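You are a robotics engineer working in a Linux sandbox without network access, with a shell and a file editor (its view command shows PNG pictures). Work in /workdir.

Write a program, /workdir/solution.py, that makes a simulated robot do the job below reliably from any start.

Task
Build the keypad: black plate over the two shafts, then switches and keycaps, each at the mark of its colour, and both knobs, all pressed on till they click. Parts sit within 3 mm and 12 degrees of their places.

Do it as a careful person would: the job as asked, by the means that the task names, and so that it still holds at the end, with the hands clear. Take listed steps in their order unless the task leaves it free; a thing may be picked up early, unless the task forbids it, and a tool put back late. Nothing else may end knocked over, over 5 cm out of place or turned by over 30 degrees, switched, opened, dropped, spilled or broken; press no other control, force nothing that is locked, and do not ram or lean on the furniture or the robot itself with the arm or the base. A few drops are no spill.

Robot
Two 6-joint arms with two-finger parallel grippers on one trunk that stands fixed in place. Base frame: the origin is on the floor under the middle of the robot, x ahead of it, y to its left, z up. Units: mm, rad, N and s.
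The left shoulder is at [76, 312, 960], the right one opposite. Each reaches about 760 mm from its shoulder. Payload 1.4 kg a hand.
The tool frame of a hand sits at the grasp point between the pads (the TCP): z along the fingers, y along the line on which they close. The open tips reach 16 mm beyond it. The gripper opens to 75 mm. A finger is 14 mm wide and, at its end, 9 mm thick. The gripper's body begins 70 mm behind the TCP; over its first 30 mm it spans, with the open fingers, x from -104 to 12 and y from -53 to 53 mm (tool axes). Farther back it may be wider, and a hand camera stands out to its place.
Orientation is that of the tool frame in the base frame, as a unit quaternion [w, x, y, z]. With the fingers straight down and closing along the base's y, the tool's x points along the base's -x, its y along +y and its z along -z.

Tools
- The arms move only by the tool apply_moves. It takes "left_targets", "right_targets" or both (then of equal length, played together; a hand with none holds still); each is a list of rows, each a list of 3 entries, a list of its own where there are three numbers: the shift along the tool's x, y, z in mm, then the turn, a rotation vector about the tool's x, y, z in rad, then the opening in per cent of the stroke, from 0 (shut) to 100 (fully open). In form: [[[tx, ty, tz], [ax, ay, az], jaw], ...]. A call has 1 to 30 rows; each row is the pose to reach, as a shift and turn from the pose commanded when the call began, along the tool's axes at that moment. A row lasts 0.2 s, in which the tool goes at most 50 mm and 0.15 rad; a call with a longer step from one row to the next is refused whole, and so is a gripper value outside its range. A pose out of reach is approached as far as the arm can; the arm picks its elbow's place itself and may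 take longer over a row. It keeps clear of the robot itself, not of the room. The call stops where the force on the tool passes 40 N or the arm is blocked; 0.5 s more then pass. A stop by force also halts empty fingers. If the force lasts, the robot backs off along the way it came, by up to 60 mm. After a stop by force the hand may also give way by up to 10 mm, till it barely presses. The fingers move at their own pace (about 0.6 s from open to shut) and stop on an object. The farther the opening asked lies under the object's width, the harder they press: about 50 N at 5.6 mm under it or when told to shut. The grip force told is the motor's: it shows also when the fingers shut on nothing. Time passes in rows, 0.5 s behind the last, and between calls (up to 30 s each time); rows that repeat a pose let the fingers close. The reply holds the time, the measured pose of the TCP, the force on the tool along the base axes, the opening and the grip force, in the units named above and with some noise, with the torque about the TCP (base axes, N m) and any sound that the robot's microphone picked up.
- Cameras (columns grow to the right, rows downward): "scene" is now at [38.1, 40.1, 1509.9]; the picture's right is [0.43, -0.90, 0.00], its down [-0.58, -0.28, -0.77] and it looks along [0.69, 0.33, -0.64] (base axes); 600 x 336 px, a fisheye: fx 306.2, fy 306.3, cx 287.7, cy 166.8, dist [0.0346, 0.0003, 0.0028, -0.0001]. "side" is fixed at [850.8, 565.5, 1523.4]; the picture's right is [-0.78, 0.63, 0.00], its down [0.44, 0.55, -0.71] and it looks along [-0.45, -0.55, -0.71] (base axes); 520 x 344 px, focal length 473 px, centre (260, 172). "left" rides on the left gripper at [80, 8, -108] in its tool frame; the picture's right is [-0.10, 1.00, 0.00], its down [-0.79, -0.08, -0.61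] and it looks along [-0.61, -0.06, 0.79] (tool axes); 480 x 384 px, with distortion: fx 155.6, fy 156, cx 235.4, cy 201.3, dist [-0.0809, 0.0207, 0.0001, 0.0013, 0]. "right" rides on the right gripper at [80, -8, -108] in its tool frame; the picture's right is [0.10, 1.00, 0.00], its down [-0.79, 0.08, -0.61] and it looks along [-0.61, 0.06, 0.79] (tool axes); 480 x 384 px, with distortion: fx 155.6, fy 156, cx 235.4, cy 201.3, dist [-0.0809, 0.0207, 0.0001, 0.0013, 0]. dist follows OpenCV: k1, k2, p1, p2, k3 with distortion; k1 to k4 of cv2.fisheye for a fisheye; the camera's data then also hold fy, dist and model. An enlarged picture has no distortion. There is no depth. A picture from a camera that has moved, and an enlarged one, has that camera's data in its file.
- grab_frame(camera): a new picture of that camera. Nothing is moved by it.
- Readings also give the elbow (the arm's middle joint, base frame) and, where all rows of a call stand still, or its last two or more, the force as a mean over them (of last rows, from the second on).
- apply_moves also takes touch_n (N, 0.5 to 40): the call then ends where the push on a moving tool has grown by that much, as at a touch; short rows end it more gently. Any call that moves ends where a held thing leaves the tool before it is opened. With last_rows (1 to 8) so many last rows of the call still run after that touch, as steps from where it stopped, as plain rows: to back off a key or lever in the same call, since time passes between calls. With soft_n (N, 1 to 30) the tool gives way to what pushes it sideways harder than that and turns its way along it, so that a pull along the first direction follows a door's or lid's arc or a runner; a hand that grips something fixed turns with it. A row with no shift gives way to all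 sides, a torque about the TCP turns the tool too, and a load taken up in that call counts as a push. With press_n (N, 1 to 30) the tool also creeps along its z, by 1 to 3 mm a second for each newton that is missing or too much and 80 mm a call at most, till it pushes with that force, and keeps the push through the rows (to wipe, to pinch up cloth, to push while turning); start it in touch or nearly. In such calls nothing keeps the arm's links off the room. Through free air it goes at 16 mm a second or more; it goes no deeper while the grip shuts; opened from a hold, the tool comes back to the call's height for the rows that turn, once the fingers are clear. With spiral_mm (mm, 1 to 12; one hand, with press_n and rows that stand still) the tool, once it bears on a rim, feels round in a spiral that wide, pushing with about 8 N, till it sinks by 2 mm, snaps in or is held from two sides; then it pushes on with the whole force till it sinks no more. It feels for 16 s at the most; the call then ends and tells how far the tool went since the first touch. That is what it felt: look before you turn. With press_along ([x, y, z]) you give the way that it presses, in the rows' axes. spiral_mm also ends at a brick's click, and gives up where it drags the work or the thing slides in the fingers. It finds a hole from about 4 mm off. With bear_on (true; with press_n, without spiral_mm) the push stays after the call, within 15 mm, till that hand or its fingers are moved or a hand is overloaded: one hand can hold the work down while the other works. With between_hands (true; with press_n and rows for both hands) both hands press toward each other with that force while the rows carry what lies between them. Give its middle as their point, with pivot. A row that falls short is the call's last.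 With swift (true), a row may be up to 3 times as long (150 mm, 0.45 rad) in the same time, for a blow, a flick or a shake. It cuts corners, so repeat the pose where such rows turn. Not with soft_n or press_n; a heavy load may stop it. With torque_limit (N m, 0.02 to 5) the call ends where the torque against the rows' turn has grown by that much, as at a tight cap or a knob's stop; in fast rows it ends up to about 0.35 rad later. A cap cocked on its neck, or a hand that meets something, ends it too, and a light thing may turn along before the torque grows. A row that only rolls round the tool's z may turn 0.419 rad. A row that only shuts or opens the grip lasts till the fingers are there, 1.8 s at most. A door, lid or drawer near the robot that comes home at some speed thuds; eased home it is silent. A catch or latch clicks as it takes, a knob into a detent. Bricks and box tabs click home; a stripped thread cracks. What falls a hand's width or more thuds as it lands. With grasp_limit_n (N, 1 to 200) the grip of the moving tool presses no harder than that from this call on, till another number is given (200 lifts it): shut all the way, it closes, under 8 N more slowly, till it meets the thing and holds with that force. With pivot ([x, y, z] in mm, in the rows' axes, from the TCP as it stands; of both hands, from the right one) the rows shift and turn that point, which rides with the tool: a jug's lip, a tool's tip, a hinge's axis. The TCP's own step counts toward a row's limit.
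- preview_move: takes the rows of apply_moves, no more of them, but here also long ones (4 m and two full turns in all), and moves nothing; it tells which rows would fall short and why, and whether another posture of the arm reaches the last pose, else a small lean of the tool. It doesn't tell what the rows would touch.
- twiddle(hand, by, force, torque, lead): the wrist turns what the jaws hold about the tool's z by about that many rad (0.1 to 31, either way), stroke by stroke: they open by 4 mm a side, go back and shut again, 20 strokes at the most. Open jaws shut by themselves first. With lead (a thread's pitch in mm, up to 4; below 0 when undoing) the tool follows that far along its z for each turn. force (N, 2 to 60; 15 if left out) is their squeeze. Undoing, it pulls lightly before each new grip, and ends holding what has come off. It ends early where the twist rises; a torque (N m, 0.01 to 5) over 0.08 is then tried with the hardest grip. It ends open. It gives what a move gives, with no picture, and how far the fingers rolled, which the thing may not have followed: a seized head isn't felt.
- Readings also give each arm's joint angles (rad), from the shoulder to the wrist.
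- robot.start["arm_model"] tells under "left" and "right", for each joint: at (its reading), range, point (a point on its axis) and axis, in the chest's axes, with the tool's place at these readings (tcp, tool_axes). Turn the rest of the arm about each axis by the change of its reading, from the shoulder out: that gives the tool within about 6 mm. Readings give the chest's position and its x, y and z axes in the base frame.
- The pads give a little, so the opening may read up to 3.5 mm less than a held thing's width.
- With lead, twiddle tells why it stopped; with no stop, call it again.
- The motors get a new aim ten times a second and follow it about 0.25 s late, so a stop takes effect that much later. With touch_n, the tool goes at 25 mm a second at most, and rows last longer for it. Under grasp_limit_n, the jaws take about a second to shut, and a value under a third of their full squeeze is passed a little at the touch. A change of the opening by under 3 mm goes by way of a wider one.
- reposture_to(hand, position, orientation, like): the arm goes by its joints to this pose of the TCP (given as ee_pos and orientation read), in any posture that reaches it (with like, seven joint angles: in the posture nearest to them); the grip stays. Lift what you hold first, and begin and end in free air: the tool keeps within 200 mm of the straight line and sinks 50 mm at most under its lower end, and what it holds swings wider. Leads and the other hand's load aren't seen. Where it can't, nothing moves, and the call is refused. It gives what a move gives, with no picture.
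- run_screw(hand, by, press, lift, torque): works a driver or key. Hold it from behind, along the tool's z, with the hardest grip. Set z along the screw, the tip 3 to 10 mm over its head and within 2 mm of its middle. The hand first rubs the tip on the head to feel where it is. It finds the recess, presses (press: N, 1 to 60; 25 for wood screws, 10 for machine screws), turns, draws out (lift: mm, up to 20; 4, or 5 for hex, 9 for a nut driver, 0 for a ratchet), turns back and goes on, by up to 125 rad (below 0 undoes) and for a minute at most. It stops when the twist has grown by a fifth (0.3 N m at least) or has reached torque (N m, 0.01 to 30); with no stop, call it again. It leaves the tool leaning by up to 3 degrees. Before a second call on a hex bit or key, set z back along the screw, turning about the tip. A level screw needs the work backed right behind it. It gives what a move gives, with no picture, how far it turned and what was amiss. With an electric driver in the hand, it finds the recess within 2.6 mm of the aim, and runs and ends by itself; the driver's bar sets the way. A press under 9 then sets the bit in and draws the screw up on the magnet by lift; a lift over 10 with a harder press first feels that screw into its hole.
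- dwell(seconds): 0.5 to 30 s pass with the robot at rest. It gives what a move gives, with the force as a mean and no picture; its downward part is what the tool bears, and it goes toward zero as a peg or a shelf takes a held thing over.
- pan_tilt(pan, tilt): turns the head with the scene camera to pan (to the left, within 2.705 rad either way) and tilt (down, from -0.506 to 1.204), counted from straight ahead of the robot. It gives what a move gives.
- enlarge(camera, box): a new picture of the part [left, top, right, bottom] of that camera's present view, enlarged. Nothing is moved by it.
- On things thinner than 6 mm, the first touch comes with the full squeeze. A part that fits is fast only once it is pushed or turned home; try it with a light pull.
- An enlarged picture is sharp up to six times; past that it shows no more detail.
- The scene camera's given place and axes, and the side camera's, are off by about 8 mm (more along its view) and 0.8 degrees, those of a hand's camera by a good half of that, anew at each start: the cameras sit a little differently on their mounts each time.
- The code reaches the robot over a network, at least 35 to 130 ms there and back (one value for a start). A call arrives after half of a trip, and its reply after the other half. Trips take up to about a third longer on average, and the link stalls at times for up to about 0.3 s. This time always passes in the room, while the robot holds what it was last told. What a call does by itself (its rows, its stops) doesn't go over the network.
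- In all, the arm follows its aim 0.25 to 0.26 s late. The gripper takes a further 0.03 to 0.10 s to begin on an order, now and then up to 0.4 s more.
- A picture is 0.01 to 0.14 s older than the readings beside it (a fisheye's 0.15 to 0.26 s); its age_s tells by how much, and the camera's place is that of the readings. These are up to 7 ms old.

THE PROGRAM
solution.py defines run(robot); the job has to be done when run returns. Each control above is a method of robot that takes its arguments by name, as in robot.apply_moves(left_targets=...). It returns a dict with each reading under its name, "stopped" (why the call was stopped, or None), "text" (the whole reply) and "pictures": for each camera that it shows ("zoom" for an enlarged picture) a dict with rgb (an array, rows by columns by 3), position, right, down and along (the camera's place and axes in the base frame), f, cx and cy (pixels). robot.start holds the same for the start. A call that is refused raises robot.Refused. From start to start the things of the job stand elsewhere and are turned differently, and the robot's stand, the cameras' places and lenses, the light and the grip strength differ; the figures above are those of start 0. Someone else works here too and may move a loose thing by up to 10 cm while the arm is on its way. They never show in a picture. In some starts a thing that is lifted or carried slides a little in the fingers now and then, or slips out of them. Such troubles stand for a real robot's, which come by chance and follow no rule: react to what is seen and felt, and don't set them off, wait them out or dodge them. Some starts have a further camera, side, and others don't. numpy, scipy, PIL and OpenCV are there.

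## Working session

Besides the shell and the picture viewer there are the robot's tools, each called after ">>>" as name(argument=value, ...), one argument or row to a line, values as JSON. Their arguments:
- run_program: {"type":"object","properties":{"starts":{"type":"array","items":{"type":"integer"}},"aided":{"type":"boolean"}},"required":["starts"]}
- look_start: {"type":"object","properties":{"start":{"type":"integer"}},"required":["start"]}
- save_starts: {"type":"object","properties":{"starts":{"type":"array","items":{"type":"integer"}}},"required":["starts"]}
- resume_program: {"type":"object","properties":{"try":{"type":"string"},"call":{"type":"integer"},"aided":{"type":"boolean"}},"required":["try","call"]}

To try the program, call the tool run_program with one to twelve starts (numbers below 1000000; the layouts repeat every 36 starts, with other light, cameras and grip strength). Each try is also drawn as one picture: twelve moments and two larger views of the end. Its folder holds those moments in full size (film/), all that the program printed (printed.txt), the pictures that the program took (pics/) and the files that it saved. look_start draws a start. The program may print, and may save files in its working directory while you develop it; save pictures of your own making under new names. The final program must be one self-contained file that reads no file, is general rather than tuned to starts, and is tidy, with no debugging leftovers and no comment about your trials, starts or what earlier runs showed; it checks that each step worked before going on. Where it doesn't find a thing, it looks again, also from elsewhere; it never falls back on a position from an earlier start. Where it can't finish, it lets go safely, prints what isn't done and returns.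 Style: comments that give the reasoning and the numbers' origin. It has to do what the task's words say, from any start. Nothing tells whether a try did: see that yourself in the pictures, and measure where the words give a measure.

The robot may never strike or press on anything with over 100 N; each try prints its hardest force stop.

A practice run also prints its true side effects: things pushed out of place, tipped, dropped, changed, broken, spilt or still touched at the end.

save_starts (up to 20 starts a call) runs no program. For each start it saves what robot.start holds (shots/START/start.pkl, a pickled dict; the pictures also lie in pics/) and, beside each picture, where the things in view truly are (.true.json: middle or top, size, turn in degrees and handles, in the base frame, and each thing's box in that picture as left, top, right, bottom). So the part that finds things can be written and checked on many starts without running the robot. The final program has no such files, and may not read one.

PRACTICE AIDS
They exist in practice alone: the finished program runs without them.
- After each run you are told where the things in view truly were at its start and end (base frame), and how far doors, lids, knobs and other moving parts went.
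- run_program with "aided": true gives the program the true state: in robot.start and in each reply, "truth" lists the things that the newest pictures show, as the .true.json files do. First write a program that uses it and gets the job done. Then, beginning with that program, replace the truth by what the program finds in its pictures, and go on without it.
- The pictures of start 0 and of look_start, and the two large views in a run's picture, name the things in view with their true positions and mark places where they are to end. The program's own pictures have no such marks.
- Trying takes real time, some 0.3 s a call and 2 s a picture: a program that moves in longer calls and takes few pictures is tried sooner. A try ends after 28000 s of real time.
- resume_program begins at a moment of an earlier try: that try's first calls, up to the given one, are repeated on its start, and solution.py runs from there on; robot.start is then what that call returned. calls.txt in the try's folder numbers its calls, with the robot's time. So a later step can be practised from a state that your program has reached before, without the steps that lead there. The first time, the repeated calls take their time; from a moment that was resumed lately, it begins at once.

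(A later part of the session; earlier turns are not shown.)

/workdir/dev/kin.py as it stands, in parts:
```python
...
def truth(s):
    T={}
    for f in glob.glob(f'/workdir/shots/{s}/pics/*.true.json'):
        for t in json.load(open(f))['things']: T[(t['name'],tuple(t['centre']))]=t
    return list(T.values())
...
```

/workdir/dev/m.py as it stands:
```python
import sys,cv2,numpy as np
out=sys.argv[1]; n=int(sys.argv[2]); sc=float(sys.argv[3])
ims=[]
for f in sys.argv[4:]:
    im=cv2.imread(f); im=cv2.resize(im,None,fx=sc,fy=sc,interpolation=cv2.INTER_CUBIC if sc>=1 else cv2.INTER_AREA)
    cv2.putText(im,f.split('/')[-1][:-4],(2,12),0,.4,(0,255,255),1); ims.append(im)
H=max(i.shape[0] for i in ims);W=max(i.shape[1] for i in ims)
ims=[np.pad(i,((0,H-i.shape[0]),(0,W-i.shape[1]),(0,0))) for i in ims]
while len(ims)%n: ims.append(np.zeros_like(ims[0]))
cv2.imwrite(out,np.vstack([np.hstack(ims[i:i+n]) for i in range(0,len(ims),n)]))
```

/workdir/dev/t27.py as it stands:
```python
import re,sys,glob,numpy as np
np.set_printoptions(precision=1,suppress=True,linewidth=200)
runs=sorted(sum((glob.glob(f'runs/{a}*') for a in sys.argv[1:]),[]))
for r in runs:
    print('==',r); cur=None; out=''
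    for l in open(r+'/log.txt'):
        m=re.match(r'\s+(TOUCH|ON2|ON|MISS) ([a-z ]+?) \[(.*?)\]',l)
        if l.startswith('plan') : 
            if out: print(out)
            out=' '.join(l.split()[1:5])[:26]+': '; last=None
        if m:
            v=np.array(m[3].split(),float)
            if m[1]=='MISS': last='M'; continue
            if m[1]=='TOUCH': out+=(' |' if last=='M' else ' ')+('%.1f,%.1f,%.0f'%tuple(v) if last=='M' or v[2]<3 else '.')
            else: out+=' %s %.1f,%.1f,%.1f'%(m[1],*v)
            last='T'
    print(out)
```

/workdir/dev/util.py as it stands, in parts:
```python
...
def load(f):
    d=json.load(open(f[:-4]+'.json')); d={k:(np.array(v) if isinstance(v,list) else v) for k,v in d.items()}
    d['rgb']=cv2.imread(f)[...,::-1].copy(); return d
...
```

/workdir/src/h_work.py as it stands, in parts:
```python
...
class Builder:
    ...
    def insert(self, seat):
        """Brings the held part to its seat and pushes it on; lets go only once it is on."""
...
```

```bash
cd /workdir; R=runs/030_start49; grep -n "^map\|^found green sw" $R/log.txt | head -5; ls $R/pics | head -20; ls $R/pics | wc -l; python3 - <<'EOF'
import sys; sys.path.insert(0,'dev'); from kin import truth
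for s in range(36):
    o=[(t['name'],t['centre'][:2],t['yaw']) for t in truth(s) if t['centre'][0]<200 and abs(t['centre'][1])<520 and any(w in t['name'] for w in('key s','keycap','knob','plate'))]
    n=sum(any(w in t['name'] for w in('key s','keycap','knob','switch plate')) for t in truth(s))
    if o or n!=11: print(s,n,o)
EOF
python3 dev/m.py /tmp/a.png 2 1.4 shots/13/pics/000_scene.png shots/13/pics/000_left.png shots/13/pics/000_side.png; grep -h "zeroing\|displace" runs/030*/log.txt
```

```text
40:map 10
198:map 49
232:map 50
267:map 51
303:map 52
000_left.json
000_left.png
000_right.json
000_right.png
000_scene.json
000_scene.png
000_side.json
000_side.png
009_zoom.json
009_zoom.png
010_zoom.json
010_zoom.png
011_zoom.json
011_zoom.png
012_zoom.json
012_zoom.png
013_zoom.json
013_zoom.png
014_zoom.json
014_zoom.png
630
2 11 [('black switch plate', [188.0, 405.0], -89.0), ('plate rest', [188.0, 405.0], -89.0)]
9 11 [('blue keycap', [196.0, -196.0], -115.0)]
11 11 [('green keycap', [194.0, -242.0], -28.0)]
13 11 [('green key switch', [156.0, 441.0], -54.0), ('green keycap', [196.0, 243.0], -11.0)]
29 11 [('silver knob', [186.0, -368.0], -122.0)]
30 11 [('green keycap', [197.0, -127.0], 88.0)]
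zeroing [-1.98 -1.18  0.89] gains [1.1  1.   0.95] known [ 0.46 -3.05 -0.6 ]
displace [-1.98 -1.18  0.89] [399.68 -70.75 781.52]
zeroing [-7.   -3.79  3.97] gains [1.02 1.   1.  ] known [-0.5   0.67 -0.13]
displace [-7.5  -3.12  3.84] [399.68 -70.75 781.52]
zeroing [0.22 2.04 1.1 ] gains [1.29 1.   0.88] known [ 6.21 10.15  0.77]
displace [0.22 2.04 1.1 ] [489.94 -59.78 782.12]
zeroing [ 6.09 -0.54  1.53] gains [0.98 1.   1.02] known [-0.77  0.2   2.53]
displace [ 5.32 -0.34  4.06] [490.18 -60.57 782.63]
zeroing [-2.81 -1.14 -0.25] gains [0.98 1.   1.04] known [-4.54 -4.42 -2.64]
displace [-2.81 -1.14 -0.25] [341.62 415.59 780.27]
zeroing [-4.08  0.22  0.39] gains [1.01 1.   1.02] known [ 6.54 -0.59 -5.94]
displace [-4.08  0.22  0.39] [ 439.15 -157.27  780.59]
zeroing [ 5.85 -6.31  4.14] gains [0.98 1.   1.03] known [-2.32  2.07  0.17]
displace [ 3.53 -4.23  4.31] [ 439.21 -157.25  781.35]
zeroing [ 5.65 -2.87  0.58] gains [0.99 1.   1.  ] known [  6.6   -8.19 -10.52]
displace [ 5.65 -2.87  0.58] [594.72 126.35 779.4 ]
zeroing [ 9.72 -4.37  3.31] gains [0.97 1.   1.02] known [-1.1  -5.21 -1.73]
displace [ 8.62 -9.58  1.58] [595.38 127.   779.5 ]
zeroing [ 7.34 -5.34  1.57] gains [1.11 1.   0.94] known [-2.9   2.67 11.11]
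displace [ 7.34 -5.34  1.57] [586.44  36.62 781.44]
zeroing [-13.33   0.81   6.83] gains [1.03 1.   0.97] known [ 2.14 -1.29  2.46]
displace [-11.19  -0.48   9.29] [586.74  36.92 781.57]
```

View /workdir/runs/030_start49/film.png

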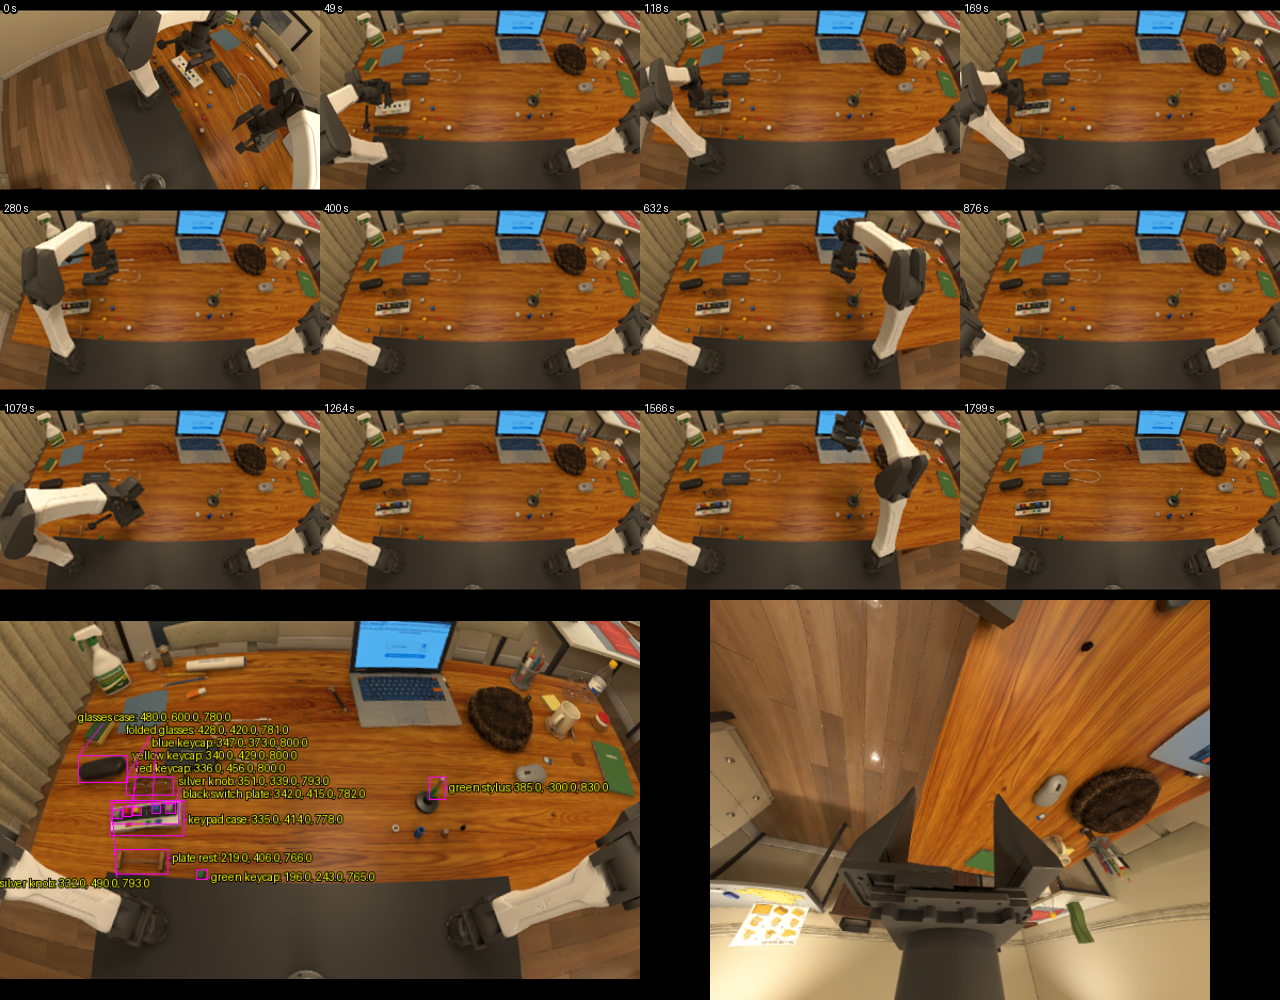

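```bash
cd /workdir; R=runs/030_start49; sed -n 196,232p $R/log.txt | cut -c1-150; python3 - <<'EOF'
import json,glob
for f in sorted(glob.glob('runs/030_start49/pics/*.json')):
    d=json.load(open(f)); n=int(f.split('/')[-1][:3])
    if d['position'][2]<1300 and d['position'][2]>1000 and 100<n<200: print(f,d['position'],d['along'],d['f'])
EOF
```

```text
found red keycap [288.33 159.98 761.47] [ 0.05 -0.2  29.9 ] 0.78
found yellow keycap [285.68 234.64 759.09] [-0.02 -0.64 70.09] 0.78
map 49
  call left 11 at [ 294.95  371.29 1049.99] F [2.  0.8 1.3] 74.9 t=221.9      miss [-1.17  0.27  0.65] [ 0.41 -0.05  0.18]
  call left 6 at [268.64 359.73 932.47] F [0.9 0.5 0.7] 74.9 t=223.7      miss [-1.35  0.65  2.2 ] [ 0.27 -0.16 -0.05]
  call left 30 at [270.74 238.63 930.69] F [-0.3  0.7 -0.4] 74.9 t=231.3      miss [ 0.73 -0.46 -1.61] [ 0.62 -0.24 -0.28]
  call left 1 at [270.84 238.63 930.69] F [0.1 0.9 0.1] 74.9 t=232.1      miss [ 0.83 -0.46 -1.61] [ 0.63 -0.24 -0.37]
  call left 7 at [ 295.85  225.89 1046.88] F [-2.8  0.2 -2. ] 74.9 t=234.6      miss [-0.7  -0.04 -0.38] [-0.33 -0.02  0.39]
  call left 30 at [ 140.32  592.39 1051.77] F [-0.8 -0.8 -0.4] 74.9 t=241.6      miss [ 1.4  -1.74  2.74] [-0.13 -0.33  0.6 ]
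  call left 1 at [ 140.22  592.49 1051.77] F [-0.4 -1.8 -1.8] 74.9 t=242.4      miss [ 1.3  -1.64  2.74] [-0.13 -0.33  0.6 ]
  call right 30 at [ 291.1 -226.  1048.1] F [1.9 0.3 2.1] 74.9 t=249.7      miss [-1.8   3.2  -0.87] [0.06 0.05 0.38]
  call right 6 at [ 270.4 -239.9  934.2] F [-0.2 -0.9  2.2] 74.9 t=251.5      miss [ 0.4  -0.1   3.93] [ 0.39 -0.13 -0.3 ]
  call right 30 at [ 271.1 -360.4  931.8] F [-0.8  0.8 -0.8] 74.9 t=258.9      miss [ 1.1  -0.6  -2.41] [ 0.52 -0.26 -0.6 ]
  call right 1 at [ 271.1 -360.4  931.8] F [-0.7  0.9  0.2] 74.9 t=259.7      miss [ 1.1  -0.6  -2.41] [ 0.52 -0.26 -0.6 ]
  call right 7 at [ 293.  -371.9 1048.2] F [-1.   0.5 -2.4] 74.9 t=261.9      miss [-0.88 -0.73  0.58] [-0.3   0.01  0.61]
  call right 11 at [ 139.4 -590.7 1048.5] F [ 0.   2.6 -0.9] 74.9 t=264.9      miss [ 1.49  0.15 -0.9 ] [0.18 0.14 0.08]
  call left 17 at [ 506.55  387.17 1057.48] F [-2.8 -0.5 -0.9] 74.9 t=269.3      miss [ 0.86  7.78 -0.18] [ 0.02 -0.02 -0.63]
  call left 8 at [430.44 357.1  929.28] F [3.5 0.9 0.6] 74.9 t=271.5      miss [ 0.43 -1.96 -0.99] [-0.2   0.15 -0.05]
  call left 30 at [429.9  240.54 930.52] F [ 1.8 -0.6  1.1] 74.9 t=279.8      miss [-0.1   1.46  0.24] [-0.09 -0.25 -0.37]
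  call left 1 at [429.8  239.63 930.82] F [-0.2  0.2  0. ] 74.9 t=280.6      miss [-0.2   0.56  0.54] [-0.03 -0.15 -0.28]
  call left 9 at [ 501.03  218.52 1055.72] F [-2.1  1.  -3.5] 74.9 t=283.8      miss [-1.36 -0.86  1.66] [-0.38  0.1   0.5 ]
  call left 30 at [ 142.54  596.2  1048.68] F [0.8 1.7 1.4] 74.9 t=291.2      miss [ 3.6   2.06 -0.36] [-0.23  0.17  0.61]
  call right 30 at [ 493.1 -223.  1054.6] F [3.5 0.8 1.8] 74.9 t=299.1      miss [-2.94 -0.94  2.61] [ 0.06 -0.07  0.2 ]
  call right 7 at [ 430.4 -238.3  929.4] F [2.7 1.2 1. ] 74.9 t=301.1      miss [ 0.4   1.5  -0.87] [-0.07  0.09 -0.3 ]
  call right 30 at [ 430.3 -359.8  928.7] F [ 6.8 -1.   1.3] 74.9 t=309.2      miss [ 0.3   0.   -1.57] [ 0.11 -0.23 -0.53]
  call right 1 at [ 430.2 -359.8  928.5] F [0.2 0.  0.4] 74.9 t=310.0      miss [ 0.2   0.   -1.77] [ 0.18 -0.14 -0.53]
SETBACK the green switch is nowhere to be seen
  call right 9 at [ 500.1 -379.3 1055.1] F [-4.2  0.6 -4.4] 74.9 t=312.7      miss [ 0.49 -0.57  1.75] [-0.4  -0.17  0.2 ]
  call right 17 at [ 136.6 -590.  1049.8] F [ 0.3  0.6 -0.8] 74.9 t=317.0      miss [-1.31  0.85  0.4 ] [0.17 0.3  0.34]
found blue keycap [343.29 202.56 760.07] [-0.07 -0.56 75.6 ] 1.0
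found knob [246.7  114.33 760.29] [-0.07  0.02  2.56] 1.0
found knob [384.03 260.64 759.91] [-0.12  0.03  0.63] 1.0
found blue switch [208.32 538.13 760.42] [  0.1    0.34 119.99] 0.95
found green keycap [197.33 244.19 759.26] [ 0.12 -0.44 79.3 ] 0.82
found yellow keycap [285.67 234.62 759.13] [ 0.01 -0.65 70.03] 0.79
found red keycap [288.24 159.97 761.59] [ 0.34 -0.11 29.79] 0.77
map 50
runs/030_start49/pics/177_zoom.json [242.9, 283.8, 1042.1] [0.2044, 0.5653, -0.7992] 288.9
runs/030_start49/pics/181_zoom.json [258.8, 318.8, 1038.3] [0.0874, -0.6097, -0.7878] 288.9
runs/030_start49/pics/188_zoom.json [256.9, -319.4, 1042.4] [0.1026, 0.605, -0.7896] 284.9
runs/030_start49/pics/191_zoom.json [242.7, -285.2, 1039.8] [0.2151, -0.5748, -0.7895] 284.9
runs/030_start49/pics/197_zoom.json [405.5, 282.0, 1038.9] [0.1952, 0.5626, -0.8034] 288.9
```

```bash
cd /workdir; R=runs/030_start49/pics; python3 dev/m.py /tmp/a.png 3 1.0 $R/177_zoom.png $R/181_zoom.png $R/197_zoom.png shots/13/pics/000_scene.png shots/13/pics/000_left.png shots/13/pics/000_side.png; python3 -c "
import json
for c in ('scene','left','side'):
    try: print(c,[(t['name'],t['box']) for t in json.load(open(f'shots/13/pics/000_{c}.true.json')) if 'green' in t['name']])
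    except Exception as e: print(e)"
```

```text
string indices must be integers, not 'str'
string indices must be integers, not 'str'
string indices must be integers, not 'str'
```

View /tmp/a.png

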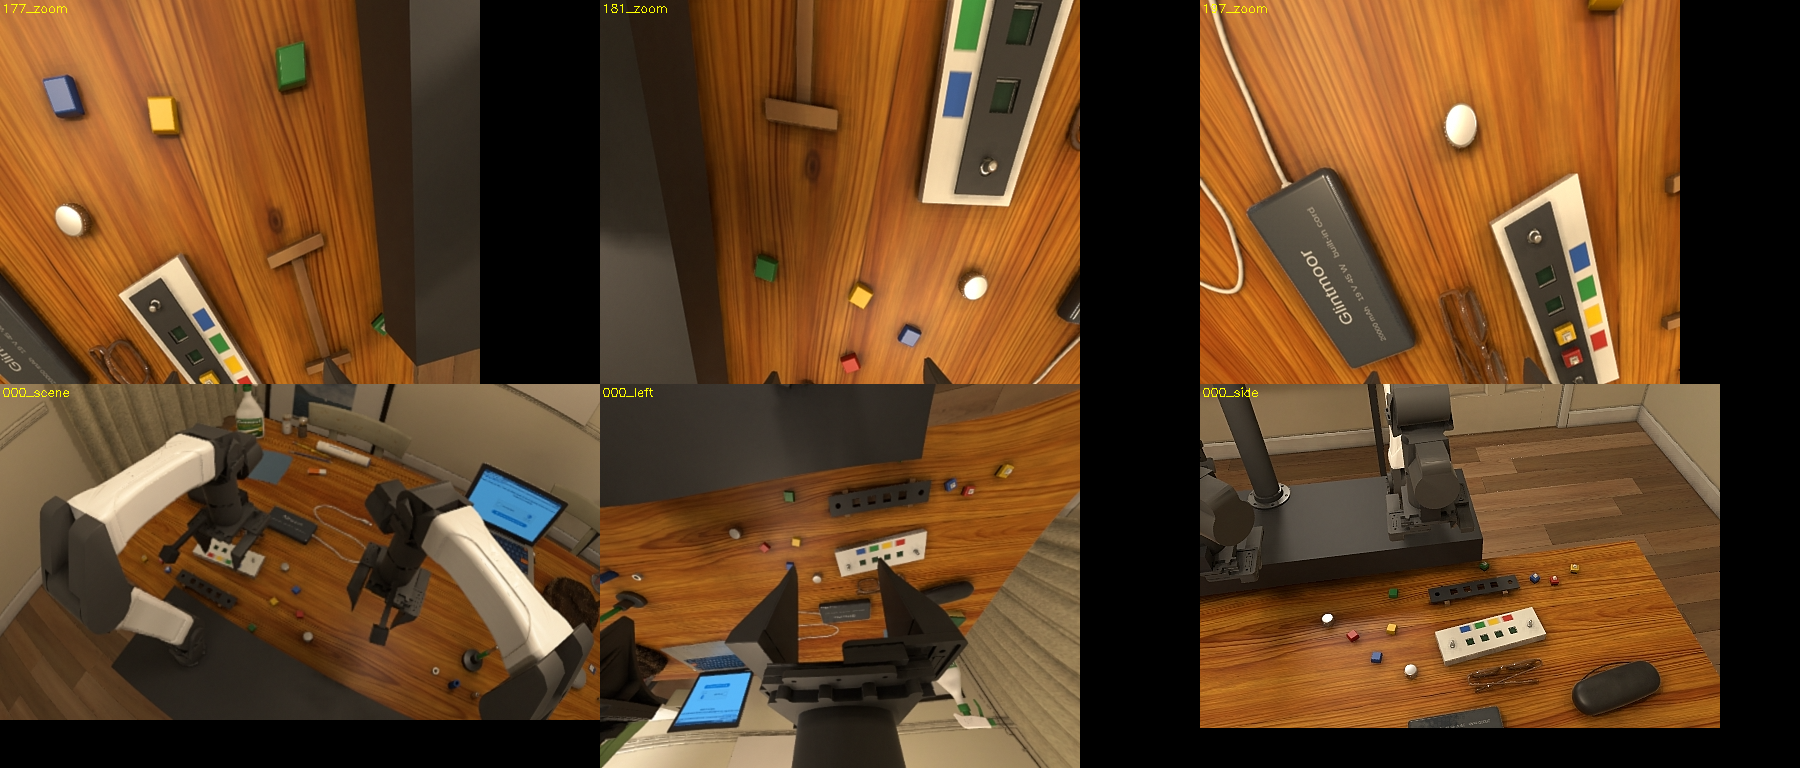

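```bash
cd /workdir; python3 dev/t19.py 13; grep -n -B16 -A3 "SETBACK" runs/030_start65/log.txt | cut -c1-170;  grep -n -B4 "SETBACK" runs/030_start48/log.txt | cut -c1-170; python3 dev/t27.py 030 | cut -c1-150
```

```text
13  pl:L15[lean0 -2 0.0] sw:L15| sw:L15 sw:L-30(11)>L15 sw:L15 ke:L15 ke:L15 ke:L-20(4) ke:L15 kn:L15 kn:L15 16s
578-plan knob right -20.03 3.57 seat 1.52 [76.  0.  5.] [ 0.  0. 30.] 2.78 0.0
579-  call right 4 at [ 504.38 -103.28  911.9 ] F [-0.9 -0.4 -1.7] 25.7 t=564.9      miss [-0.38  0.35 -1.33] [0.17 0.22 0.04]
580-  call right 16 at [ 193.05 -365.49  914.14] F [2.  1.1 0.5] 30.7 t=569.0      miss [3.43 1.46 0.87] [ 0.47 -1.05  0.56]
581-  call right 4 at [ 186.56 -366.92  848.46] F [0.2 0.2 1.3] 30.7 t=570.4      miss [-3.01  0.05  1.38] [-0.16 -0.3   0.06]
582-spot knob [ 181.49 -368.56  760.7 ] [  0.13   0.18 115.55] off [-5.73 -0.1   0.03] [np.float64(0.9)] 163
583-  call right 6 at [ 185.77 -367.51  838.99] F [-0.7  0.1  0.7] 30.7 t=571.6 {'right hand out of reach, approached as far as the arm can': "row 2 (row 2: the arm would
584-part knob [ 182.17 -367.64  760.3 ] [-0.04  0.1  26.4 ] moved [ 1.05  0.41 -0.29] [-0.01  0.11 -5.65] 0.92 164 
585-  take error [  0.71  -1.81 -57.22]
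586-  call right 13 at [ 185.77 -367.61  838.99] F [ 0.  -0.3  1.5] 30.7 t=572.7 {'right hand out of reach, approached as far as the arm can': "row 1 (row 1: the arm woul
587-  call right 24 at [ 185.87 -367.81  837.2 ] F [-0.5 -0.5  0.8] 30.7 t=573.8 {'right hand out of reach, approached as far as the arm can': "row 2 (row 2: the arm woul
588-  call right 25 at [ 185.87 -367.81  837.2 ] F [ 0.4 -0.1  1.6] 30.7 t=574.6 {'right hand out of reach, approached as far as the arm can': "row 1 (row 1: the arm woul
589-  call right 27 at [ 185.87 -367.81  837.2 ] F [0.2 0.  0.4] 30.7 t=575.7 {'right hand out of reach, approached as far as the arm can': "row 2 (row 2: the arm would m
590-  call right 29 at [ 185.78 -367.61  833.11] F [-0.7 -0.6  0.8] 30.7 t=576.9 {'right hand out of reach, approached as far as the arm can': "row 3 (row 3: the arm woul
591-  call right 29 at [ 185.78 -367.61  833.21] F [-0.3 -0.4  1.2] 30.7 t=578.0 {'right hand out of reach, approached as far as the arm can': "row 2 (row 2: the arm woul
592-  call right 30 at [ 185.78 -367.71  827.04] F [ 0.  -0.1  0.9] 30.7 t=579.4 {'right hand out of reach, approached as far as the arm can': "row 4 (row 4: the arm woul
593-  call right 30 at [ 185.78 -367.71  827.04] F [0.1 0.7 1.6] 30.7 t=580.3 {'right hand out of reach, approached as far as the arm can': "row 1 (row 1: the arm would m
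594:SETBACK the right hand finds nothing under it
595-  call right 12 at [ 252.81 -372.78 1027.89] F [ 1.3 -0.1  0.6] 30.7 t=583.6      miss [ 1.11 -0.4  -1.58] [-0.15  0.14 -0.23]
596-  call right 22 at [ 138.17 -594.41 1049.66] F [ 0.6  2.9 -2.2] 30.7 t=589.0      miss [-1.16  1.03  0.15] [ 0.11  0.04 -0.14]
597-found knob [ 187.28 -368.51  760.6 ] [-0.04  0.06 95.89] 0.69
231-  call left 10 at [544.88 101.13 856.25] F [-0.7  0.   1.5] 24.2 t=298.3      miss [ 0.97 -0.77  4.42] [ 0.04 -0.07 -0.08]
232-spot yellow switch [544.13  99.04 762.52] [  0.23  -0.45 159.63] off [-3.26 -1.53  1.12] [np.float64(0.87)] 59
233-  call left 6 at [540.1   99.35 809.24] F [0.8 0.5 0.8] 24.2 t=300.4      miss [-0.3  -1.08 -0.69] [ 0.02 -0.07 -0.02]
234-part yellow switch [543.84  99.17 762.11] [  0.    -0.01 -20.74] moved [-0.32  0.03 -0.41] [ 0.   -0.01 -0.38] 0.01 60 
235:SETBACK the yellow switch was lost from sight
== runs/030_start45
plate left 14.9 0.36: 
plate left 14.9 0.46:  |1.5,-1.9,4 |-0.2,0.0,1
press plate right 8.0: 
red switch left 21.96:  ON 0.8,-0.2,-1.0
yellow switch left 14.64:  ON -0.3,-0.2,-0.7
green switch left 8.02:  |0.8,-0.0,-1 ON2 0.2,0.1,-1.2 ON2 0.2,0.1,-1.3
press green switch left: 
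blue switch left 14.81:  ON -0.0,0.1,-0.7
red keycap left -9.66:  |-0.2,0.3,1 ON2 -0.4,0.5,1.1 ON2 0.1,0.6,0.1
yellow keycap right 14.54:  |0.4,0.3,1 ON2 0.0,-0.1,0.2
green keycap right -0.19:  ON -0.5,-0.0,0.6
relay blue keycap right: 
blue keycap right 15.0:  |3.6,-0.8,3 0.3,0.0,1 ON2 0.4,-0.0,-0.1
knob right 14.98 0.02:  |2.3,1.9,12 . . . |0.6,-0.5,12 ON -1.6,-0.1,0.5
knob right 14.92 0.03:  ON 0.1,0.4,-0.4
== runs/030_start48
plate right 15.3 0.53:  |2.2,-1.6,5 |-0.2,0.2,0
press plate right 15.0: 
relay red switch left: 
relay red switch left: 
red switch right 22.0:  |3.1,-0.1,6 ON -0.1,-0.6,-0.5
yellow switch left 27.53: 
yellow switch left 27.49:  |0.7,0.4,1 ON2 0.6,-0.0,-0.5
green switch right 15.24:  ON -0.1,0.0,-0.6
blue switch left 21.73:  ON 0.5,0.1,-0.7
press blue switch right: 
red keycap right 21.56:  |0.7,-0.3,1 ON2 0.8,0.2,-0.6
yellow keycap right 14.5:  |0.5,-0.2,1 ON2 0.4,-0.4,-0.6
relay green keycap left: 
green keycap right 15.0:  |0.7,0.3,1 ON2 0.5,-0.2,-0.4
blue keycap right 14.49:  |0.5,0.2,1 ON2 0.7,-0.1,-0.4
knob right 27.94 0.75:  |0.1,1.0,12 . . . |3.4,1.2,12 . . . |1.3,-0.8,12 . . . |4.5,1.7,12 ON -1.8,-0.1,0.9
knob right 14.91 0.02:  |4.3,2.0,13 |1.4,1.3,11 . ON -0.7,0.2,0.1
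== runs/030_start49
plate left 15.16 2.03: 
plate left 8.0 1.19: 
plate left 15.0 1.01:  |0.1,0.4,1
press plate left 8.0: 
red switch left 15.03:  ON -0.3,-0.1,-0.2
yellow switch left 14.81:  ON 0.6,-0.3,-1.0
blue switch left 14.72:  ON -0.1,-0.1,-0.6
red keycap left 15.0:  |-0.1,0.3,2 ON2 -0.5,0.1,0.5
yellow keycap left 14.5:  |0.2,-0.2,2 ON2 -0.2,0.2,0.3
blue keycap left 14.62:  |0.9,0.3,1 ON2 0.5,0.1,-0.2
knob left 15.05 0.03:  |1.7,-1.7,12 . ON -1.7,-0.0,0.8
knob left 14.88 0.02:  ON -0.1,-0.1,-0.2
== runs/030_start65
plate right 15.2 0.53:  |0.2,0.2,1
press plate right 8.0: 
red switch right 21.93:  ON -0.1,-0.1,-0.5
relay yellow switch left: 
yellow switch left 27.55:  ON 0.5,-0.0,-0.7
green switch left 27.88:  |0.9,0.1,-0 ON2 0.3,-0.1,-0.2 ON2 0.1,-0.1,-0.5
press green switch right: 
blue switch right 14.82:  ON -0.3,0.0,-0.0
red keycap right 14.94:  |0.2,0.1,2 ON2 -0.2,0.2,0.5
yellow keycap right 15.18:  |-0.4,0.0,2 ON2 -0.5,-0.3,0.7
green keycap right -10.27:  |-0.3,-0.3,2 ON2 -0.5,-0.3,1.7 ON2 -0.6,-0.4,0.9
blue keycap right 14.74:  |-0.4,-0.5,2 ON2 -0.6,-0.2,0.8
knob right 14.93 0.03:  |0.7,0.5,12 . . ON -8.8,-0.8,7.2
knob right -20.03 3.57: 
knob right -30.0 5.23:  ON -0.5,-0.5,3.2
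== runs/030_start72
plate left 22.04 2.05:  |0.1,-1.3,-0
press plate left 22.0: 
red switch left 21.56:  |2.3,-1.3,6 . 0.3,0.3,0 ON2 0.1,-0.2,0.1 ON2 0.1,-0.1,0.0
press red switch left: 
yellow switch left 21.62:  |0.2,-0.1,0 ON2 0.4,-0.3,0.0 ON2 0.2,-0.2,-0.2
press yellow switch left: 
green switch left 27.77:  |0.6,-0.5,5 ON -0.2,-0.0,-0.1
blue switch left 27.97:  |3.0,-2.1,6 . . . |3.1,-0.7,6 . ON -0.1,-0.0,-0.4
red keycap left 27.56:  |2.9,-1.5,4 -0.7,0.2,1 ON2 -0.3,-0.0,1.2 ON2 -0.4,0.4,0.2
yellow keycap left 22.3:  |-0.5,-0.2,1 ON2 -0.2,-0.2,1.2 ON2 -0.5,0.2,0.3
press yellow keycap left: 
relay green keycap right: 
relay green keycap right: 
green keycap left 28.0:  |-0.7,0.4,2 ON2 -1.2,0.4,0.8
press green keycap left: 
blue keycap left 28.26:  |1.1,-0.4,1 ON2 0.7,-0.2,-0.1
press blue keycap left: 
knob left 27.95 0.76:  |2.1,2.7,11 ON 0.2,0.1,-0.3
press knob left 22.0: 
knob left 38.05 5.33:  |4.5,2.5,11 ON -1.4,-0.1,1.8
press knob left 33.0: 
press red keycap left: 
press yellow keycap left: 
press green keycap left: 
press blue keycap left: 
press knob left 22.0: 
press knob left 33.0: 
== runs/030_start96
plate left 27.87 2.53:  |-0.3,-0.0,-1
press plate left 28.0: 
red switch left 27.7:  ON 0.2,-0.4,-0.3
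yellow switch left 27.59:  |-0.3,0.4,3 ON2 -0.1,0.1,-0.3
green switch left 32.65:  |-0.7,0.1,1 ON2 -0.3,-0.0,-0.5
blue switch left 37.86:  |1.2,-0.4,5 0.6,-0.3,0 ON2 1.0,0.1,-0.6
red keycap left 27.92:  |1.4,0.4,1 ON2 1.4,0.2,0.5 ON2 0.9,0.2,-0.4
yellow keycap left 28.56:  ON 1.8,0.1,-0.6
relay green keycap right: 
relay green keycap right: 
green keycap left 33.0:  |2.0,0.2,0 ON2 1.6,0.2,-0.6
press green keycap left: 
blue keycap right 38.15:  |0.3,0.6,2 ON 0.5,0.3,1.3
press blue keycap left: 
relay knob right 33.11: 
knob left 22.0 0.38:  |1.0,1.7,10 . ON 0.5,-0.1,-0.6
press knob left 22.0: 
knob right 42.01 7.44:  |3.9,-3.2,11 . . . ON 1.3,0.9,-0.2
press knob right 33.0: 
press red keycap left: 
press yellow keycap left: 
press green keycap left: 
press blue keycap left: 
press knob left 22.0: 
press knob right 33.0: 
```

```bash
cd /workdir; for s in 72 96; do grep -n "^plan\|heard\|HEARD\|CHECK" runs/030_start$s/log.txt | sed -e "s/call \(left\|right\) [0-9]* at \[[^]]*\]//" -e 's/miss.*//' -e 's/\] \[[^]]*\]/]/' | cut -c1-125 | awk 'NR>8' | grep -v "CHECK plate" | head -58; echo; done
```

```text
195:  CHECK red switch [ 0.24  0.65 -0.88] 0.93 False 0 T[592, 171, 788]t0
196:plan yellow switch left 21.62 1.24 seat 1.1 [-14.    0.   -2.5] -3.08 0.0
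257:plan press yellow switch left 22.0 343.35
263:  CHECK yellow switch [0.41 0.27 0.67] 0.92 False 1 T[593, 143, 789]t0
265:   F [-3.6  0.4  1.2] 0.0 t=258.8 {'heard': 'snap'}     
271:  CHECK yellow switch [ 0.08  0.52 -0.63] 0.92 False 0 T[593, 143, 788]t0
272:plan green switch left 27.77 1.64 seat 1.28 [14.   0.  -2.5] -3.98 0.0
316:   F [-9.8  4.9  3.6] 14.0 t=304.6 {'heard': 'snap'}     
324:  CHECK green switch [-0.19 -0.09 -0.23] 1.0 False 0 T[594, 115, 788]t0
325:plan blue switch left 27.97 1.67 seat 1.29 [42.   0.  -2.5] -3.98 0.0
418:   F [-2.1  1.6  6.4] 14.2 t=381.3 {'heard': 'snap'}     
426:  CHECK blue switch [ 0.04  0.12 -0.41] 1.0 False 0 T[595, 87, 788]t0
427:plan red keycap left 27.56 3.34 seat 2.83 [-42.    0.   14.5] -3.98 0.0
485:   F [-0.5  0.  14. ] 17.4 t=444.5 {'heard': 'snap'}     
493:  CHECK red keycap [-0.02  0.34  0.01] 0.75 False 0 T[592, 171, 800]t0
494:plan yellow keycap left 22.3 5.44 seat 5.29 [-14.    0.   14.5] -3.08 0.0
554:   F [-4.6  0.2 13.7] 17.2 t=503.2 {'heard': 'snap'}     
558:   F [-3.3  1.5  0.6] 20.2 t=508.0 {'heard': 'pop'}
560:plan press yellow keycap left 22.0 343.48
566:  CHECK yellow keycap [-0.13 -0.79  1.02] 0.85 False 1 T[593, 143, 800]t0
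574:  CHECK yellow keycap [-0.11 -0.76  0.94] 0.87 False 1 T[593, 143, 800]t0
582:  CHECK yellow keycap [-0.12 -0.84  1.03] 0.85 False 1 T[593, 143, 800]t0
583:plan relay green keycap right 15.22 0.02 direct 12.89
611:plan relay green keycap right 15.22 0.02 direct 12.84
642:plan green keycap left 28.0 5.76 seat 5.38 [14.   0.  14.5] -3.98 0.0
699:   F [-2.3  1.4 10.2] 17.0 t=704.1 {'heard': 'snap'}     
705:plan press green keycap left 28.0 340.74
711:  CHECK green keycap [0.27 0.41 0.23] 0.89 False 1 T[594, 115, 800]t0
719:  CHECK green keycap [ 0.33  0.45 -0.07] 0.89 False 1 T[594, 115, 800]t0
728:  CHECK green keycap [ 0.43  0.43 -0.17] 0.93 False 1 T[594, 115, 800]t0
729:plan blue keycap left 28.26 6.95 seat 5.43 [42.   0.  14.5] -3.98 0.0
768:   F [ 1.2 -1.7 12.2] 17.0 t=780.1 {'heard': 'snap'}     
774:plan press blue keycap left 28.0 338.14
780:  CHECK blue keycap [ 0.48  0.78 -0.28] 0.9 False 1 T[595, 87, 800]t0
788:  CHECK blue keycap [ 0.52  0.8  -0.3 ] 0.9 False 1 T[595, 87, 800]t0
797:  CHECK blue keycap [ 0.61  0.6  -0.5 ] 0.87 False 1 T[595, 87, 800]t0
798:plan knob left 27.95 0.76 seat 0.39 [-76.   0.   5.] -3.98 0.0
843:   F [0.6 0.8 2.5] 20.3 t=858.8 {'heard': 'snap'}     
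849:plan press knob left 22.0 349.86
855:  CHECK knob [ 0.09  0.11 -0.88] 0.74 False 1 T[605, -14, 768]t0 T[491, -62, 831]t1 T[591, 205, 793]t0
863:  CHECK knob [-0.02  0.08 -0.55] 0.76 False 1 T[605, -14, 768]t0 T[491, -62, 831]t1 T[591, 205, 793]t0
871:  CHECK knob [-1.33  0.43 -0.69] 0.73 False 1 T[605, -14, 768]t0 T[491, -62, 831]t1 T[591, 205, 793]t0
872:plan knob left 38.05 5.33 seat 4.32 [76.  0.  5.] -5.42 0.0
919:   F [ 3.7 -0.5  3.3] 20.4 t=941.8 {'heard': 'snap'}     
925:plan press knob left 33.0 334.91
931:  CHECK knob [ 0.74 -0.01 -1.27] 0.83 False 1 T[602, -13, 835]t1 T[491, -62, 831]t1 T[591, 205, 793]t0 T[596, 53, 793]t0
939:  CHECK knob [ 0.2   0.26 -0.54] 0.84 False 1 T[602, -13, 835]t1 T[491, -62, 831]t1 T[591, 205, 793]t0 T[596, 53, 793]t0
948:  CHECK knob [-0.08  0.54 -0.4 ] 0.81 False 1 T[602, -13, 835]t1 T[491, -62, 831]t1 T[591, 205, 793]t0 T[596, 53, 793]t0
949:plan press red keycap left 22.0 346.13
954:  CHECK red keycap [ 0.18 -0.03  0.74] 0.91 False 1 T[592, 171, 800]t0
957:   F [ 1.4 -0.2 14.1] 0.0 t=994.3 {'heard': 'snap'}     
962:  CHECK red keycap [ 0.18 -0.07  0.29] 0.87 False 0 T[592, 171, 800]t0
963:plan press yellow keycap left 28.0 343.55
968:  CHECK yellow keycap [-0.1  -0.62  0.73] 0.81 False 0 T[593, 143, 800]t0
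969:plan press green keycap left 28.0 340.64
973:  CHECK green keycap [0.38 0.38 0.02] 0.93 False 0 T[594, 115, 800]t0
974:plan press blue keycap left 28.0 338.01
979:  CHECK blue keycap [ 0.5   0.74 -0.34] 0.96 False 0 T[595, 87, 800]t0

183:   F [-1.5  1.3  9.6] 13.9 t=189.9 {'heard': 'snap'}     
191:  CHECK yellow switch [-0.07 -0.13  0.19] 0.96 False 0 T[583, 52, 788]t0
192:plan green switch left 32.65 3.88 seat 3.25 [14.   0.  -2.5] -4.71 0.0
225:   F [-5.4  3.4 10.2] 13.9 t=238.9 {'heard': 'snap'}     
233:  CHECK green switch [ 0.06 -0.16 -0.36] 0.99 False 0 T[584, 24, 788]t0
234:plan blue switch left 37.86 6.27 seat 5.28 [42.   0.  -2.5] -5.42 0.0
273:   F [ 4.5 -3.3  8.5] 14.0 t=288.8 {'heard': 'snap'}     
281:  CHECK blue switch [ 0.37 -0.47 -0.75] 1.0 False 0 T[586, -4, 788]t0
282:plan red keycap left 27.92 3.22 seat 2.84 [-42.    0.   14.5] -3.98 0.0
342:   F [ 2.4 -0.8 15.2] 17.3 t=351.1 {'heard': 'snap'}     
350:  CHECK red keycap [-0.07  0.16  0.19] 0.86 False 0 T[581, 80, 800]t0
351:plan yellow keycap left 28.56 6.34 seat 5.71 [-14.    0.   14.5] -3.98 0.0
399:   F [-4.6  2.5  2.2] 17.1 t=407.9 {'heard': 'snap'}     
407:  CHECK yellow keycap [ 0.06 -0.42  0.49] 0.84 False 0 T[583, 52, 800]t0
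408:plan relay green keycap right 15.18 0.01 direct 10.88
441:plan relay green keycap right 15.18 0.01 direct 11.13
475:plan green keycap left 33.0 8.11 seat 7.45 [14.   0.  14.5] -4.71 0.0
526:   F [ 3.2 -3.8 11.2] 16.9 t=587.6 {'heard': 'snap'}     
530:   F [ 1.3 -0.6 -0.1] 19.9 t=592.4 {'heard': 'pop, pop, pop'}
532:plan press green keycap left 33.0 332.29
538:  CHECK green keycap [ 0.89  1.21 -0.91] 0.93 False 3 T[585, 24, 800]t0
546:  CHECK green keycap [ 0.62  0.98 -0.28] 0.88 False 3 T[585, 24, 800]t0
555:  CHECK green keycap [ 0.83  1.19 -0.65] 0.98 False 3 T[585, 24, 800]t0
556:plan blue keycap right 38.15 10.57 seat 9.56 [42.   0.  14.5] -5.42 0.0
594:   F [1.5 1.3 3.2] 17.3 t=694.9 {'heard': 'snap'}     
600:plan press blue keycap left 33.0 330.08
607:  CHECK blue keycap [0.69 0.61 0.88] 0.81 False 3 T[587, -4, 801]t0
610:   F [ 2.  -0.7 14.3] 0.0 t=731.0 {'heard': 'snap'}     
615:  CHECK blue keycap [ 0.7   0.75 -0.27] 0.87 False 2 T[587, -4, 800]t0
624:  CHECK blue keycap [ 0.61  0.69 -0.36] 0.87 False 2 T[587, -4, 800]t0
625:plan relay knob right 33.11 0.66 direct 10.92
659:plan knob left 22.0 0.38 seat 0.24 [-76.   0.   5.] -3.08 0.0
711:   F [0.8 1.2 1.9] 20.2 t=869.5 {'heard': 'snap'}     
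717:plan press knob left 22.0 340.34
723:  CHECK knob [-0.11 -0.02 -0.58] 0.7 False 2 T[662, -114, 768]t0 T[579, 114, 793]t0
731:  CHECK knob [-0.02 -0.04 -0.51] 0.73 False 2 T[662, -114, 768]t0 T[579, 114, 793]t0
739:  CHECK knob [ 0.18  0.18 -0.63] 0.75 False 2 T[662, -114, 768]t0 T[579, 114, 793]t0
740:plan knob right 42.01 7.44 seat 6.01 [76.  0.  5.] -5.97 0.0
808:   F [1.4 0.8 3.3] 21.0 t=986.5 {'heard': 'snap'}     
814:plan press knob right 33.0 25.7
820:  CHECK knob [ 0.19 -0.35 -0.16] 0.76 False 2 T[658, -116, 837]t1 T[579, 114, 793]t0 T[589, -38, 793]t0
828:  CHECK knob [ 0.33 -0.22 -0.18] 0.78 False 2 T[658, -116, 837]t1 T[579, 114, 793]t0 T[589, -38, 793]t0
837:  CHECK knob [ 0.44 -0.23 -0.13] 0.81 False 2 T[658, -116, 837]t1 T[579, 114, 793]t0 T[589, -38, 793]t0
838:plan press red keycap left 28.0 337.35
845:  CHECK red keycap [ 0.04 -0.4   0.55] 0.85 False 2 T[581, 80, 800]t0
853:  CHECK red keycap [ 0.05 -0.4   0.45] 0.91 False 2 T[581, 80, 800]t0
862:  CHECK red keycap [ 0.1  -0.42  0.52] 0.88 False 2 T[581, 80, 800]t0
863:plan press yellow keycap left 28.0 334.78
868:  CHECK yellow keycap [-0.52 -0.13  1.62] 0.78 False 2 T[582, 53, 801]t2
871:   F [-4.2  2.1 10. ] 0.3 t=1088.0 {'heard': 'snap'}     
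876:  CHECK yellow keycap [ 1.09 -0.16  0.57] 0.89 False 1 T[583, 52, 800]t1
879:   F [-4.3  0.9 17.2] 0.3 t=1102.9 {'heard': 'snap'}     
885:  CHECK yellow keycap [-0.01 -0.12  0.55] 0.93 False 0 T[583, 52, 800]t0
886:plan press green keycap left 33.0 332.37
891:  CHECK green keycap [ 0.87  1.1  -0.91] 0.96 False 0 T[585, 24, 800]t0
892:plan press blue keycap left 33.0 329.94
896:  CHECK blue keycap [ 0.59  0.48 -0.34] 0.86 False 0 T[587, -4, 800]t0
897:plan press knob left 22.0 340.19
```

```bash
cd /workdir; awk '/^plan knob/{n++} n==1' runs/030_start48/log.txt | grep -v "^case" | sed -e 's/miss.*//' -e 's/ moved.*\] / /' | cut -c1-130 | sed -n 12,100p; awk '/^plan knob/{n++} n==1' runs/030_start65/log.txt | grep "TOUCH\|ON\|MISS\|bias\|slid\|CHECK" | cut -c1-130; grep -c "slid?" runs/029*/log.txt runs/030*/log.txt
```

```text
  call right 2 at [ 225.99 -192.88  778.  ] F [-2.4  0.6  3.4] 31.2 t=787.9      
  felt 762.72 seen 762.27 bench 762.12
  call right 3 at [ 224.51 -192.67  780.68] F [ 0.9 -1.8 -0.8] 31.2 t=789.1      
part knob [ 223.64 -189.53  762.65] [  0.18   0.44 102.54] 0.81 175 
  take error [ 1.02 -0.53  3.54]
  call right 2 at [ 221.94 -192.07  783.46] F [ 0.4 -1.1 -2.4] 31.2 t=790.4      
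part knob [ 223.4  -189.09  762.69] [  0.17   0.13 100.  ] 0.78 176 
  take error [1.54 1.81 0.36]
  call right 4 at [ 223.14 -191.76  784.85] F [-0.2 -0.3 -0.1] 20.2 t=792.3 
held0 [ 8.16 -0.08 20.77] [  -0.09 -151.86   -0.36]
  call right 5 at [ 221.98 -193.03  855.41] F [-0.7  0.4 -1.4] 20.2 t=794.2      
  call right 20 at [550.44 -14.76 863.21] F [-12.3  -9.1  -2.5] 20.2 t=799.1      
  call right 5 at [548.44 -14.03 837.22] F [-2.8 -3.   0.1] 20.2 t=801.0      
part knob [551.46 -12.83 815.14] [ 0.01 -0.14  6.37] 0.71 178 
  call right 4 at [548.21 -13.75 827.43] F [ 0.4 -0.6  0.7] 20.2 t=803.0      
  MISS knob [0.74 0.07 6.95] [-0.36 -0.43  0.12]
  call right 3 at [547.09 -14.46 821.51] F [-11.4  -7.2  -0.6] 20.2 t=804.8      
  MISS knob [-0.71  0.72  1.03] [-0.01  0.1  -0.03]
  call right 11 at [547.37 -13.87 820.22] F [-4.6 -2.7  5.9] 20.2 t=808.0      
  TOUCH knob [ 0.14  1.   11.95] [ 0.25 -0.58 -0.04]
  call right 20 at [546.87 -14.38 820.01] F [-6.7 -4.6  6.4] 20.2 t=812.9      
  TOUCH knob [-0.69  1.33 11.96] [ 0.38 -0.53  0.11]
  call right 20 at [547.77 -14.77 820.1 ] F [-4.3 -2.4  6.6] 20.2 t=817.9      
  TOUCH knob [-0.08  1.51 11.96] [ 0.43 -0.46  0.32]
  call right 20 at [547.97 -16.17 819.8 ] F [-12.3  -6.3   5.6] 20.2 t=822.9      
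  TOUCH knob [ 0.12 -0.58 11.84] [ 0.36 -0.26  0.24]
  call right 7 at [546.22 -15.55 827.9 ] F [-2.5 -1.4 -1.5] 20.2 t=825.1      
part knob [549.1  -14.42 805.79] [0.08 1.   6.3 ] 0.77 186 
  call right 2 at [547.02 -15.15 828.2 ] F [-2.3 -1.9  0. ] 20.2 t=826.5      
  MISS knob [-0.96 -0.76  7.21] [-0.1   0.55  0.05]
  call right 3 at [547.89 -14.36 823.4 ] F [ 2.3  0.8 -0.1] 20.2 t=828.0      
  MISS knob [ 0.46 -0.07  2.3 ] [0.12 0.11 0.03]
  call right 12 at [549.85 -13.48 820.93] F [3.1 1.9 6.3] 20.2 t=831.4      
  TOUCH knob [ 3.37  1.19 11.92] [ 0.16 -1.33 -0.17]
  call right 20 at [547.14 -14.69 820.13] F [2.5 2.1 7.7] 20.2 t=836.3      
  TOUCH knob [ 0.52 -0.01 11.79] [ 0.15 -1.33 -0.31]
  call right 20 at [547.34 -14.79 820.24] F [ 1.6 -0.1  6.8] 20.2 t=841.1      
  TOUCH knob [ 0.62  0.24 11.79] [ 0.14 -1.29 -0.15]
  call right 20 at [547.45 -13.39 820.73] F [6.8 3.  6.3] 20.2 t=846.1      
  TOUCH knob [ 0.85  0.67 11.83] [ 0.19 -1.39 -0.15]
  call right 7 at [547.3  -14.05 830.82] F [-1.7 -1.6 -1. ] 20.2 t=848.4      
part knob [550.86 -12.93 808.82] [0.07 0.05 5.81] 0.77 194 
  call right 2 at [548.5  -14.75 830.71] F [-1.8 -2.2  0. ] 20.2 t=849.9      
  MISS knob [-0.92  1.35  9.83] [-0.22 -0.25  0.02]
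  call right 3 at [551.1  -13.55 829.29] F [2.6 2.  0.4] 20.2 t=851.3      
  MISS knob [1.56 3.26 8.23] [ 0.44 -0.74  0.23]
  call right 2 at [549.3  -16.55 826.79] F [-4.9 -2.1  0.7] 20.2 t=852.5      
  MISS knob [-0.6   0.13  6.09] [0.17 0.23 0.12]
  call right 2 at [550.09 -16.36 823.2 ] F [5.5 3.7 1. ] 20.2 t=853.8      
  MISS knob [ 0.55 -0.55  2.22] [ 0.04  0.22 -0.15]
  call right 12 at [550.16 -16.78 820.11] F [-2.  -0.5  6.6] 20.2 t=857.0      
  TOUCH knob [ 1.26 -0.83 11.61] [ 0.26 -0.56 -0.12]
  call right 20 at [549.35 -15.68 820.01] F [-3.5 -2.6  7. ] 20.2 t=861.9      
  TOUCH knob [ 1.19 -0.83 11.65] [ 0.32 -0.94 -0.09]
  call right 20 at [548.26 -15.38 820.02] F [-3.1 -1.8  6.2] 20.2 t=866.8      
  TOUCH knob [ 0.18 -0.57 11.69] [ 0.01 -0.75 -0.03]
  call right 20 at [547.55 -14.98 820.13] F [-7.2 -5.3  6.8] 20.2 t=871.6      
  TOUCH knob [-0.21 -0.43 11.7 ] [-0.06 -0.77 -0.07]
  call right 7 at [546.1  -17.46 827.32] F [3.2 1.6 0.5] 20.2 t=873.9      
part knob [549.08 -16.28 805.2 ] [-0.16  0.78  6.13] 0.76 204 
  call right 2 at [546.89 -16.17 828.21] F [4.  1.6 0. ] 20.2 t=875.4      
  MISS knob [-0.22 -0.57  6.91] [-0.16 -0.03  0.05]
  call right 3 at [546.98 -15.77 827.01] F [ 0.4  0.6 -1.1] 20.2 t=876.9      
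  MISS knob [ 0.13 -0.5   5.96] [-0.08  0.06 -0.05]
  call right 13 at [550.35 -13.28 820.42] F [-1.2 -0.6  5.2] 20.2 t=880.3      
  TOUCH knob [ 4.52  1.71 11.97] [ 0.54 -1.3  -0.03]
  call right 20 at [543.72 -14.61 810.02] F [-0.1 -0.1  2.6] 20.2 t=885.1 {'heard': 'snap'}     
  ON knob [-1.81 -0.07  0.87] [ 0.57 -0.26  0.05]
  call right 4 at [544.22 -14.61 810.73] F [-1.8 -1.9 -0.1] 20.2 t=886.8      
  call right 4 at [544.22 -14.41 810.73] F [-1.7 -1.8 -0.8] 25.1 t=888.4 
  call right 5 at [544.61 -14.75 840.3 ] F [ 3.3  1.6 -0.8] 25.1 t=890.0      
part knob [550.55 -13.13 788.43] [   0.3    -0.36 -143.77] 0.83 211 
  CHECK knob [ 0.39 -0.12 -0.33] [0.33 0.3  0.  ] 0.83 False 0 T[297, -143, 768]t0 T[221, -187, 840]t2 T[550, -16, 793]t0
  MISS knob [-0.44 -1.76  4.27] [-0.24  0.49 -0.47]
  MISS knob [ 1.07 -1.51  2.22] [-0.17  0.01 -0.29]
  MISS knob [-0.45 -0.62  1.54] [ 0.09  0.34 -0.04]
  MISS knob [-0.8  -0.43  2.63] [ 0.04  0.24 -0.05]
  TOUCH knob [ 0.65  0.53 11.84] [ 0.08 -0.95  0.1 ]
  TOUCH knob [ 0.98  0.86 11.86] [ 0.03 -1.11  0.27]
  TOUCH knob [-2.03 -0.06  5.93] [-0.05 -1.02  0.35]
  bias [-6.1  -1.64  5.07]
  MISS knob [-8.77 -0.76 -3.78] [-0.74  3.93  0.36]
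  ON knob [-8.77 -0.76  7.23] [-0.74  3.93  0.36]
  CHECK knob [ 0.12 -0.02 -0.2 ] [ 0.21 -0.71 -0.  ] 0.74 False 0 T[496, -107, 793]t0 T[186, -368, 768]t0
runs/029_start45/log.txt:0
runs/029_start47/log.txt:3
runs/029_start48/log.txt:0
runs/029_start61/log.txt:0
runs/029_start63/log.txt:0
runs/029_start65/log.txt:0
runs/030_start45/log.txt:0
runs/030_start48/log.txt:1
runs/030_start49/log.txt:0
runs/030_start65/log.txt:0
runs/030_start72/log.txt:0
runs/030_start96/log.txt:0
```

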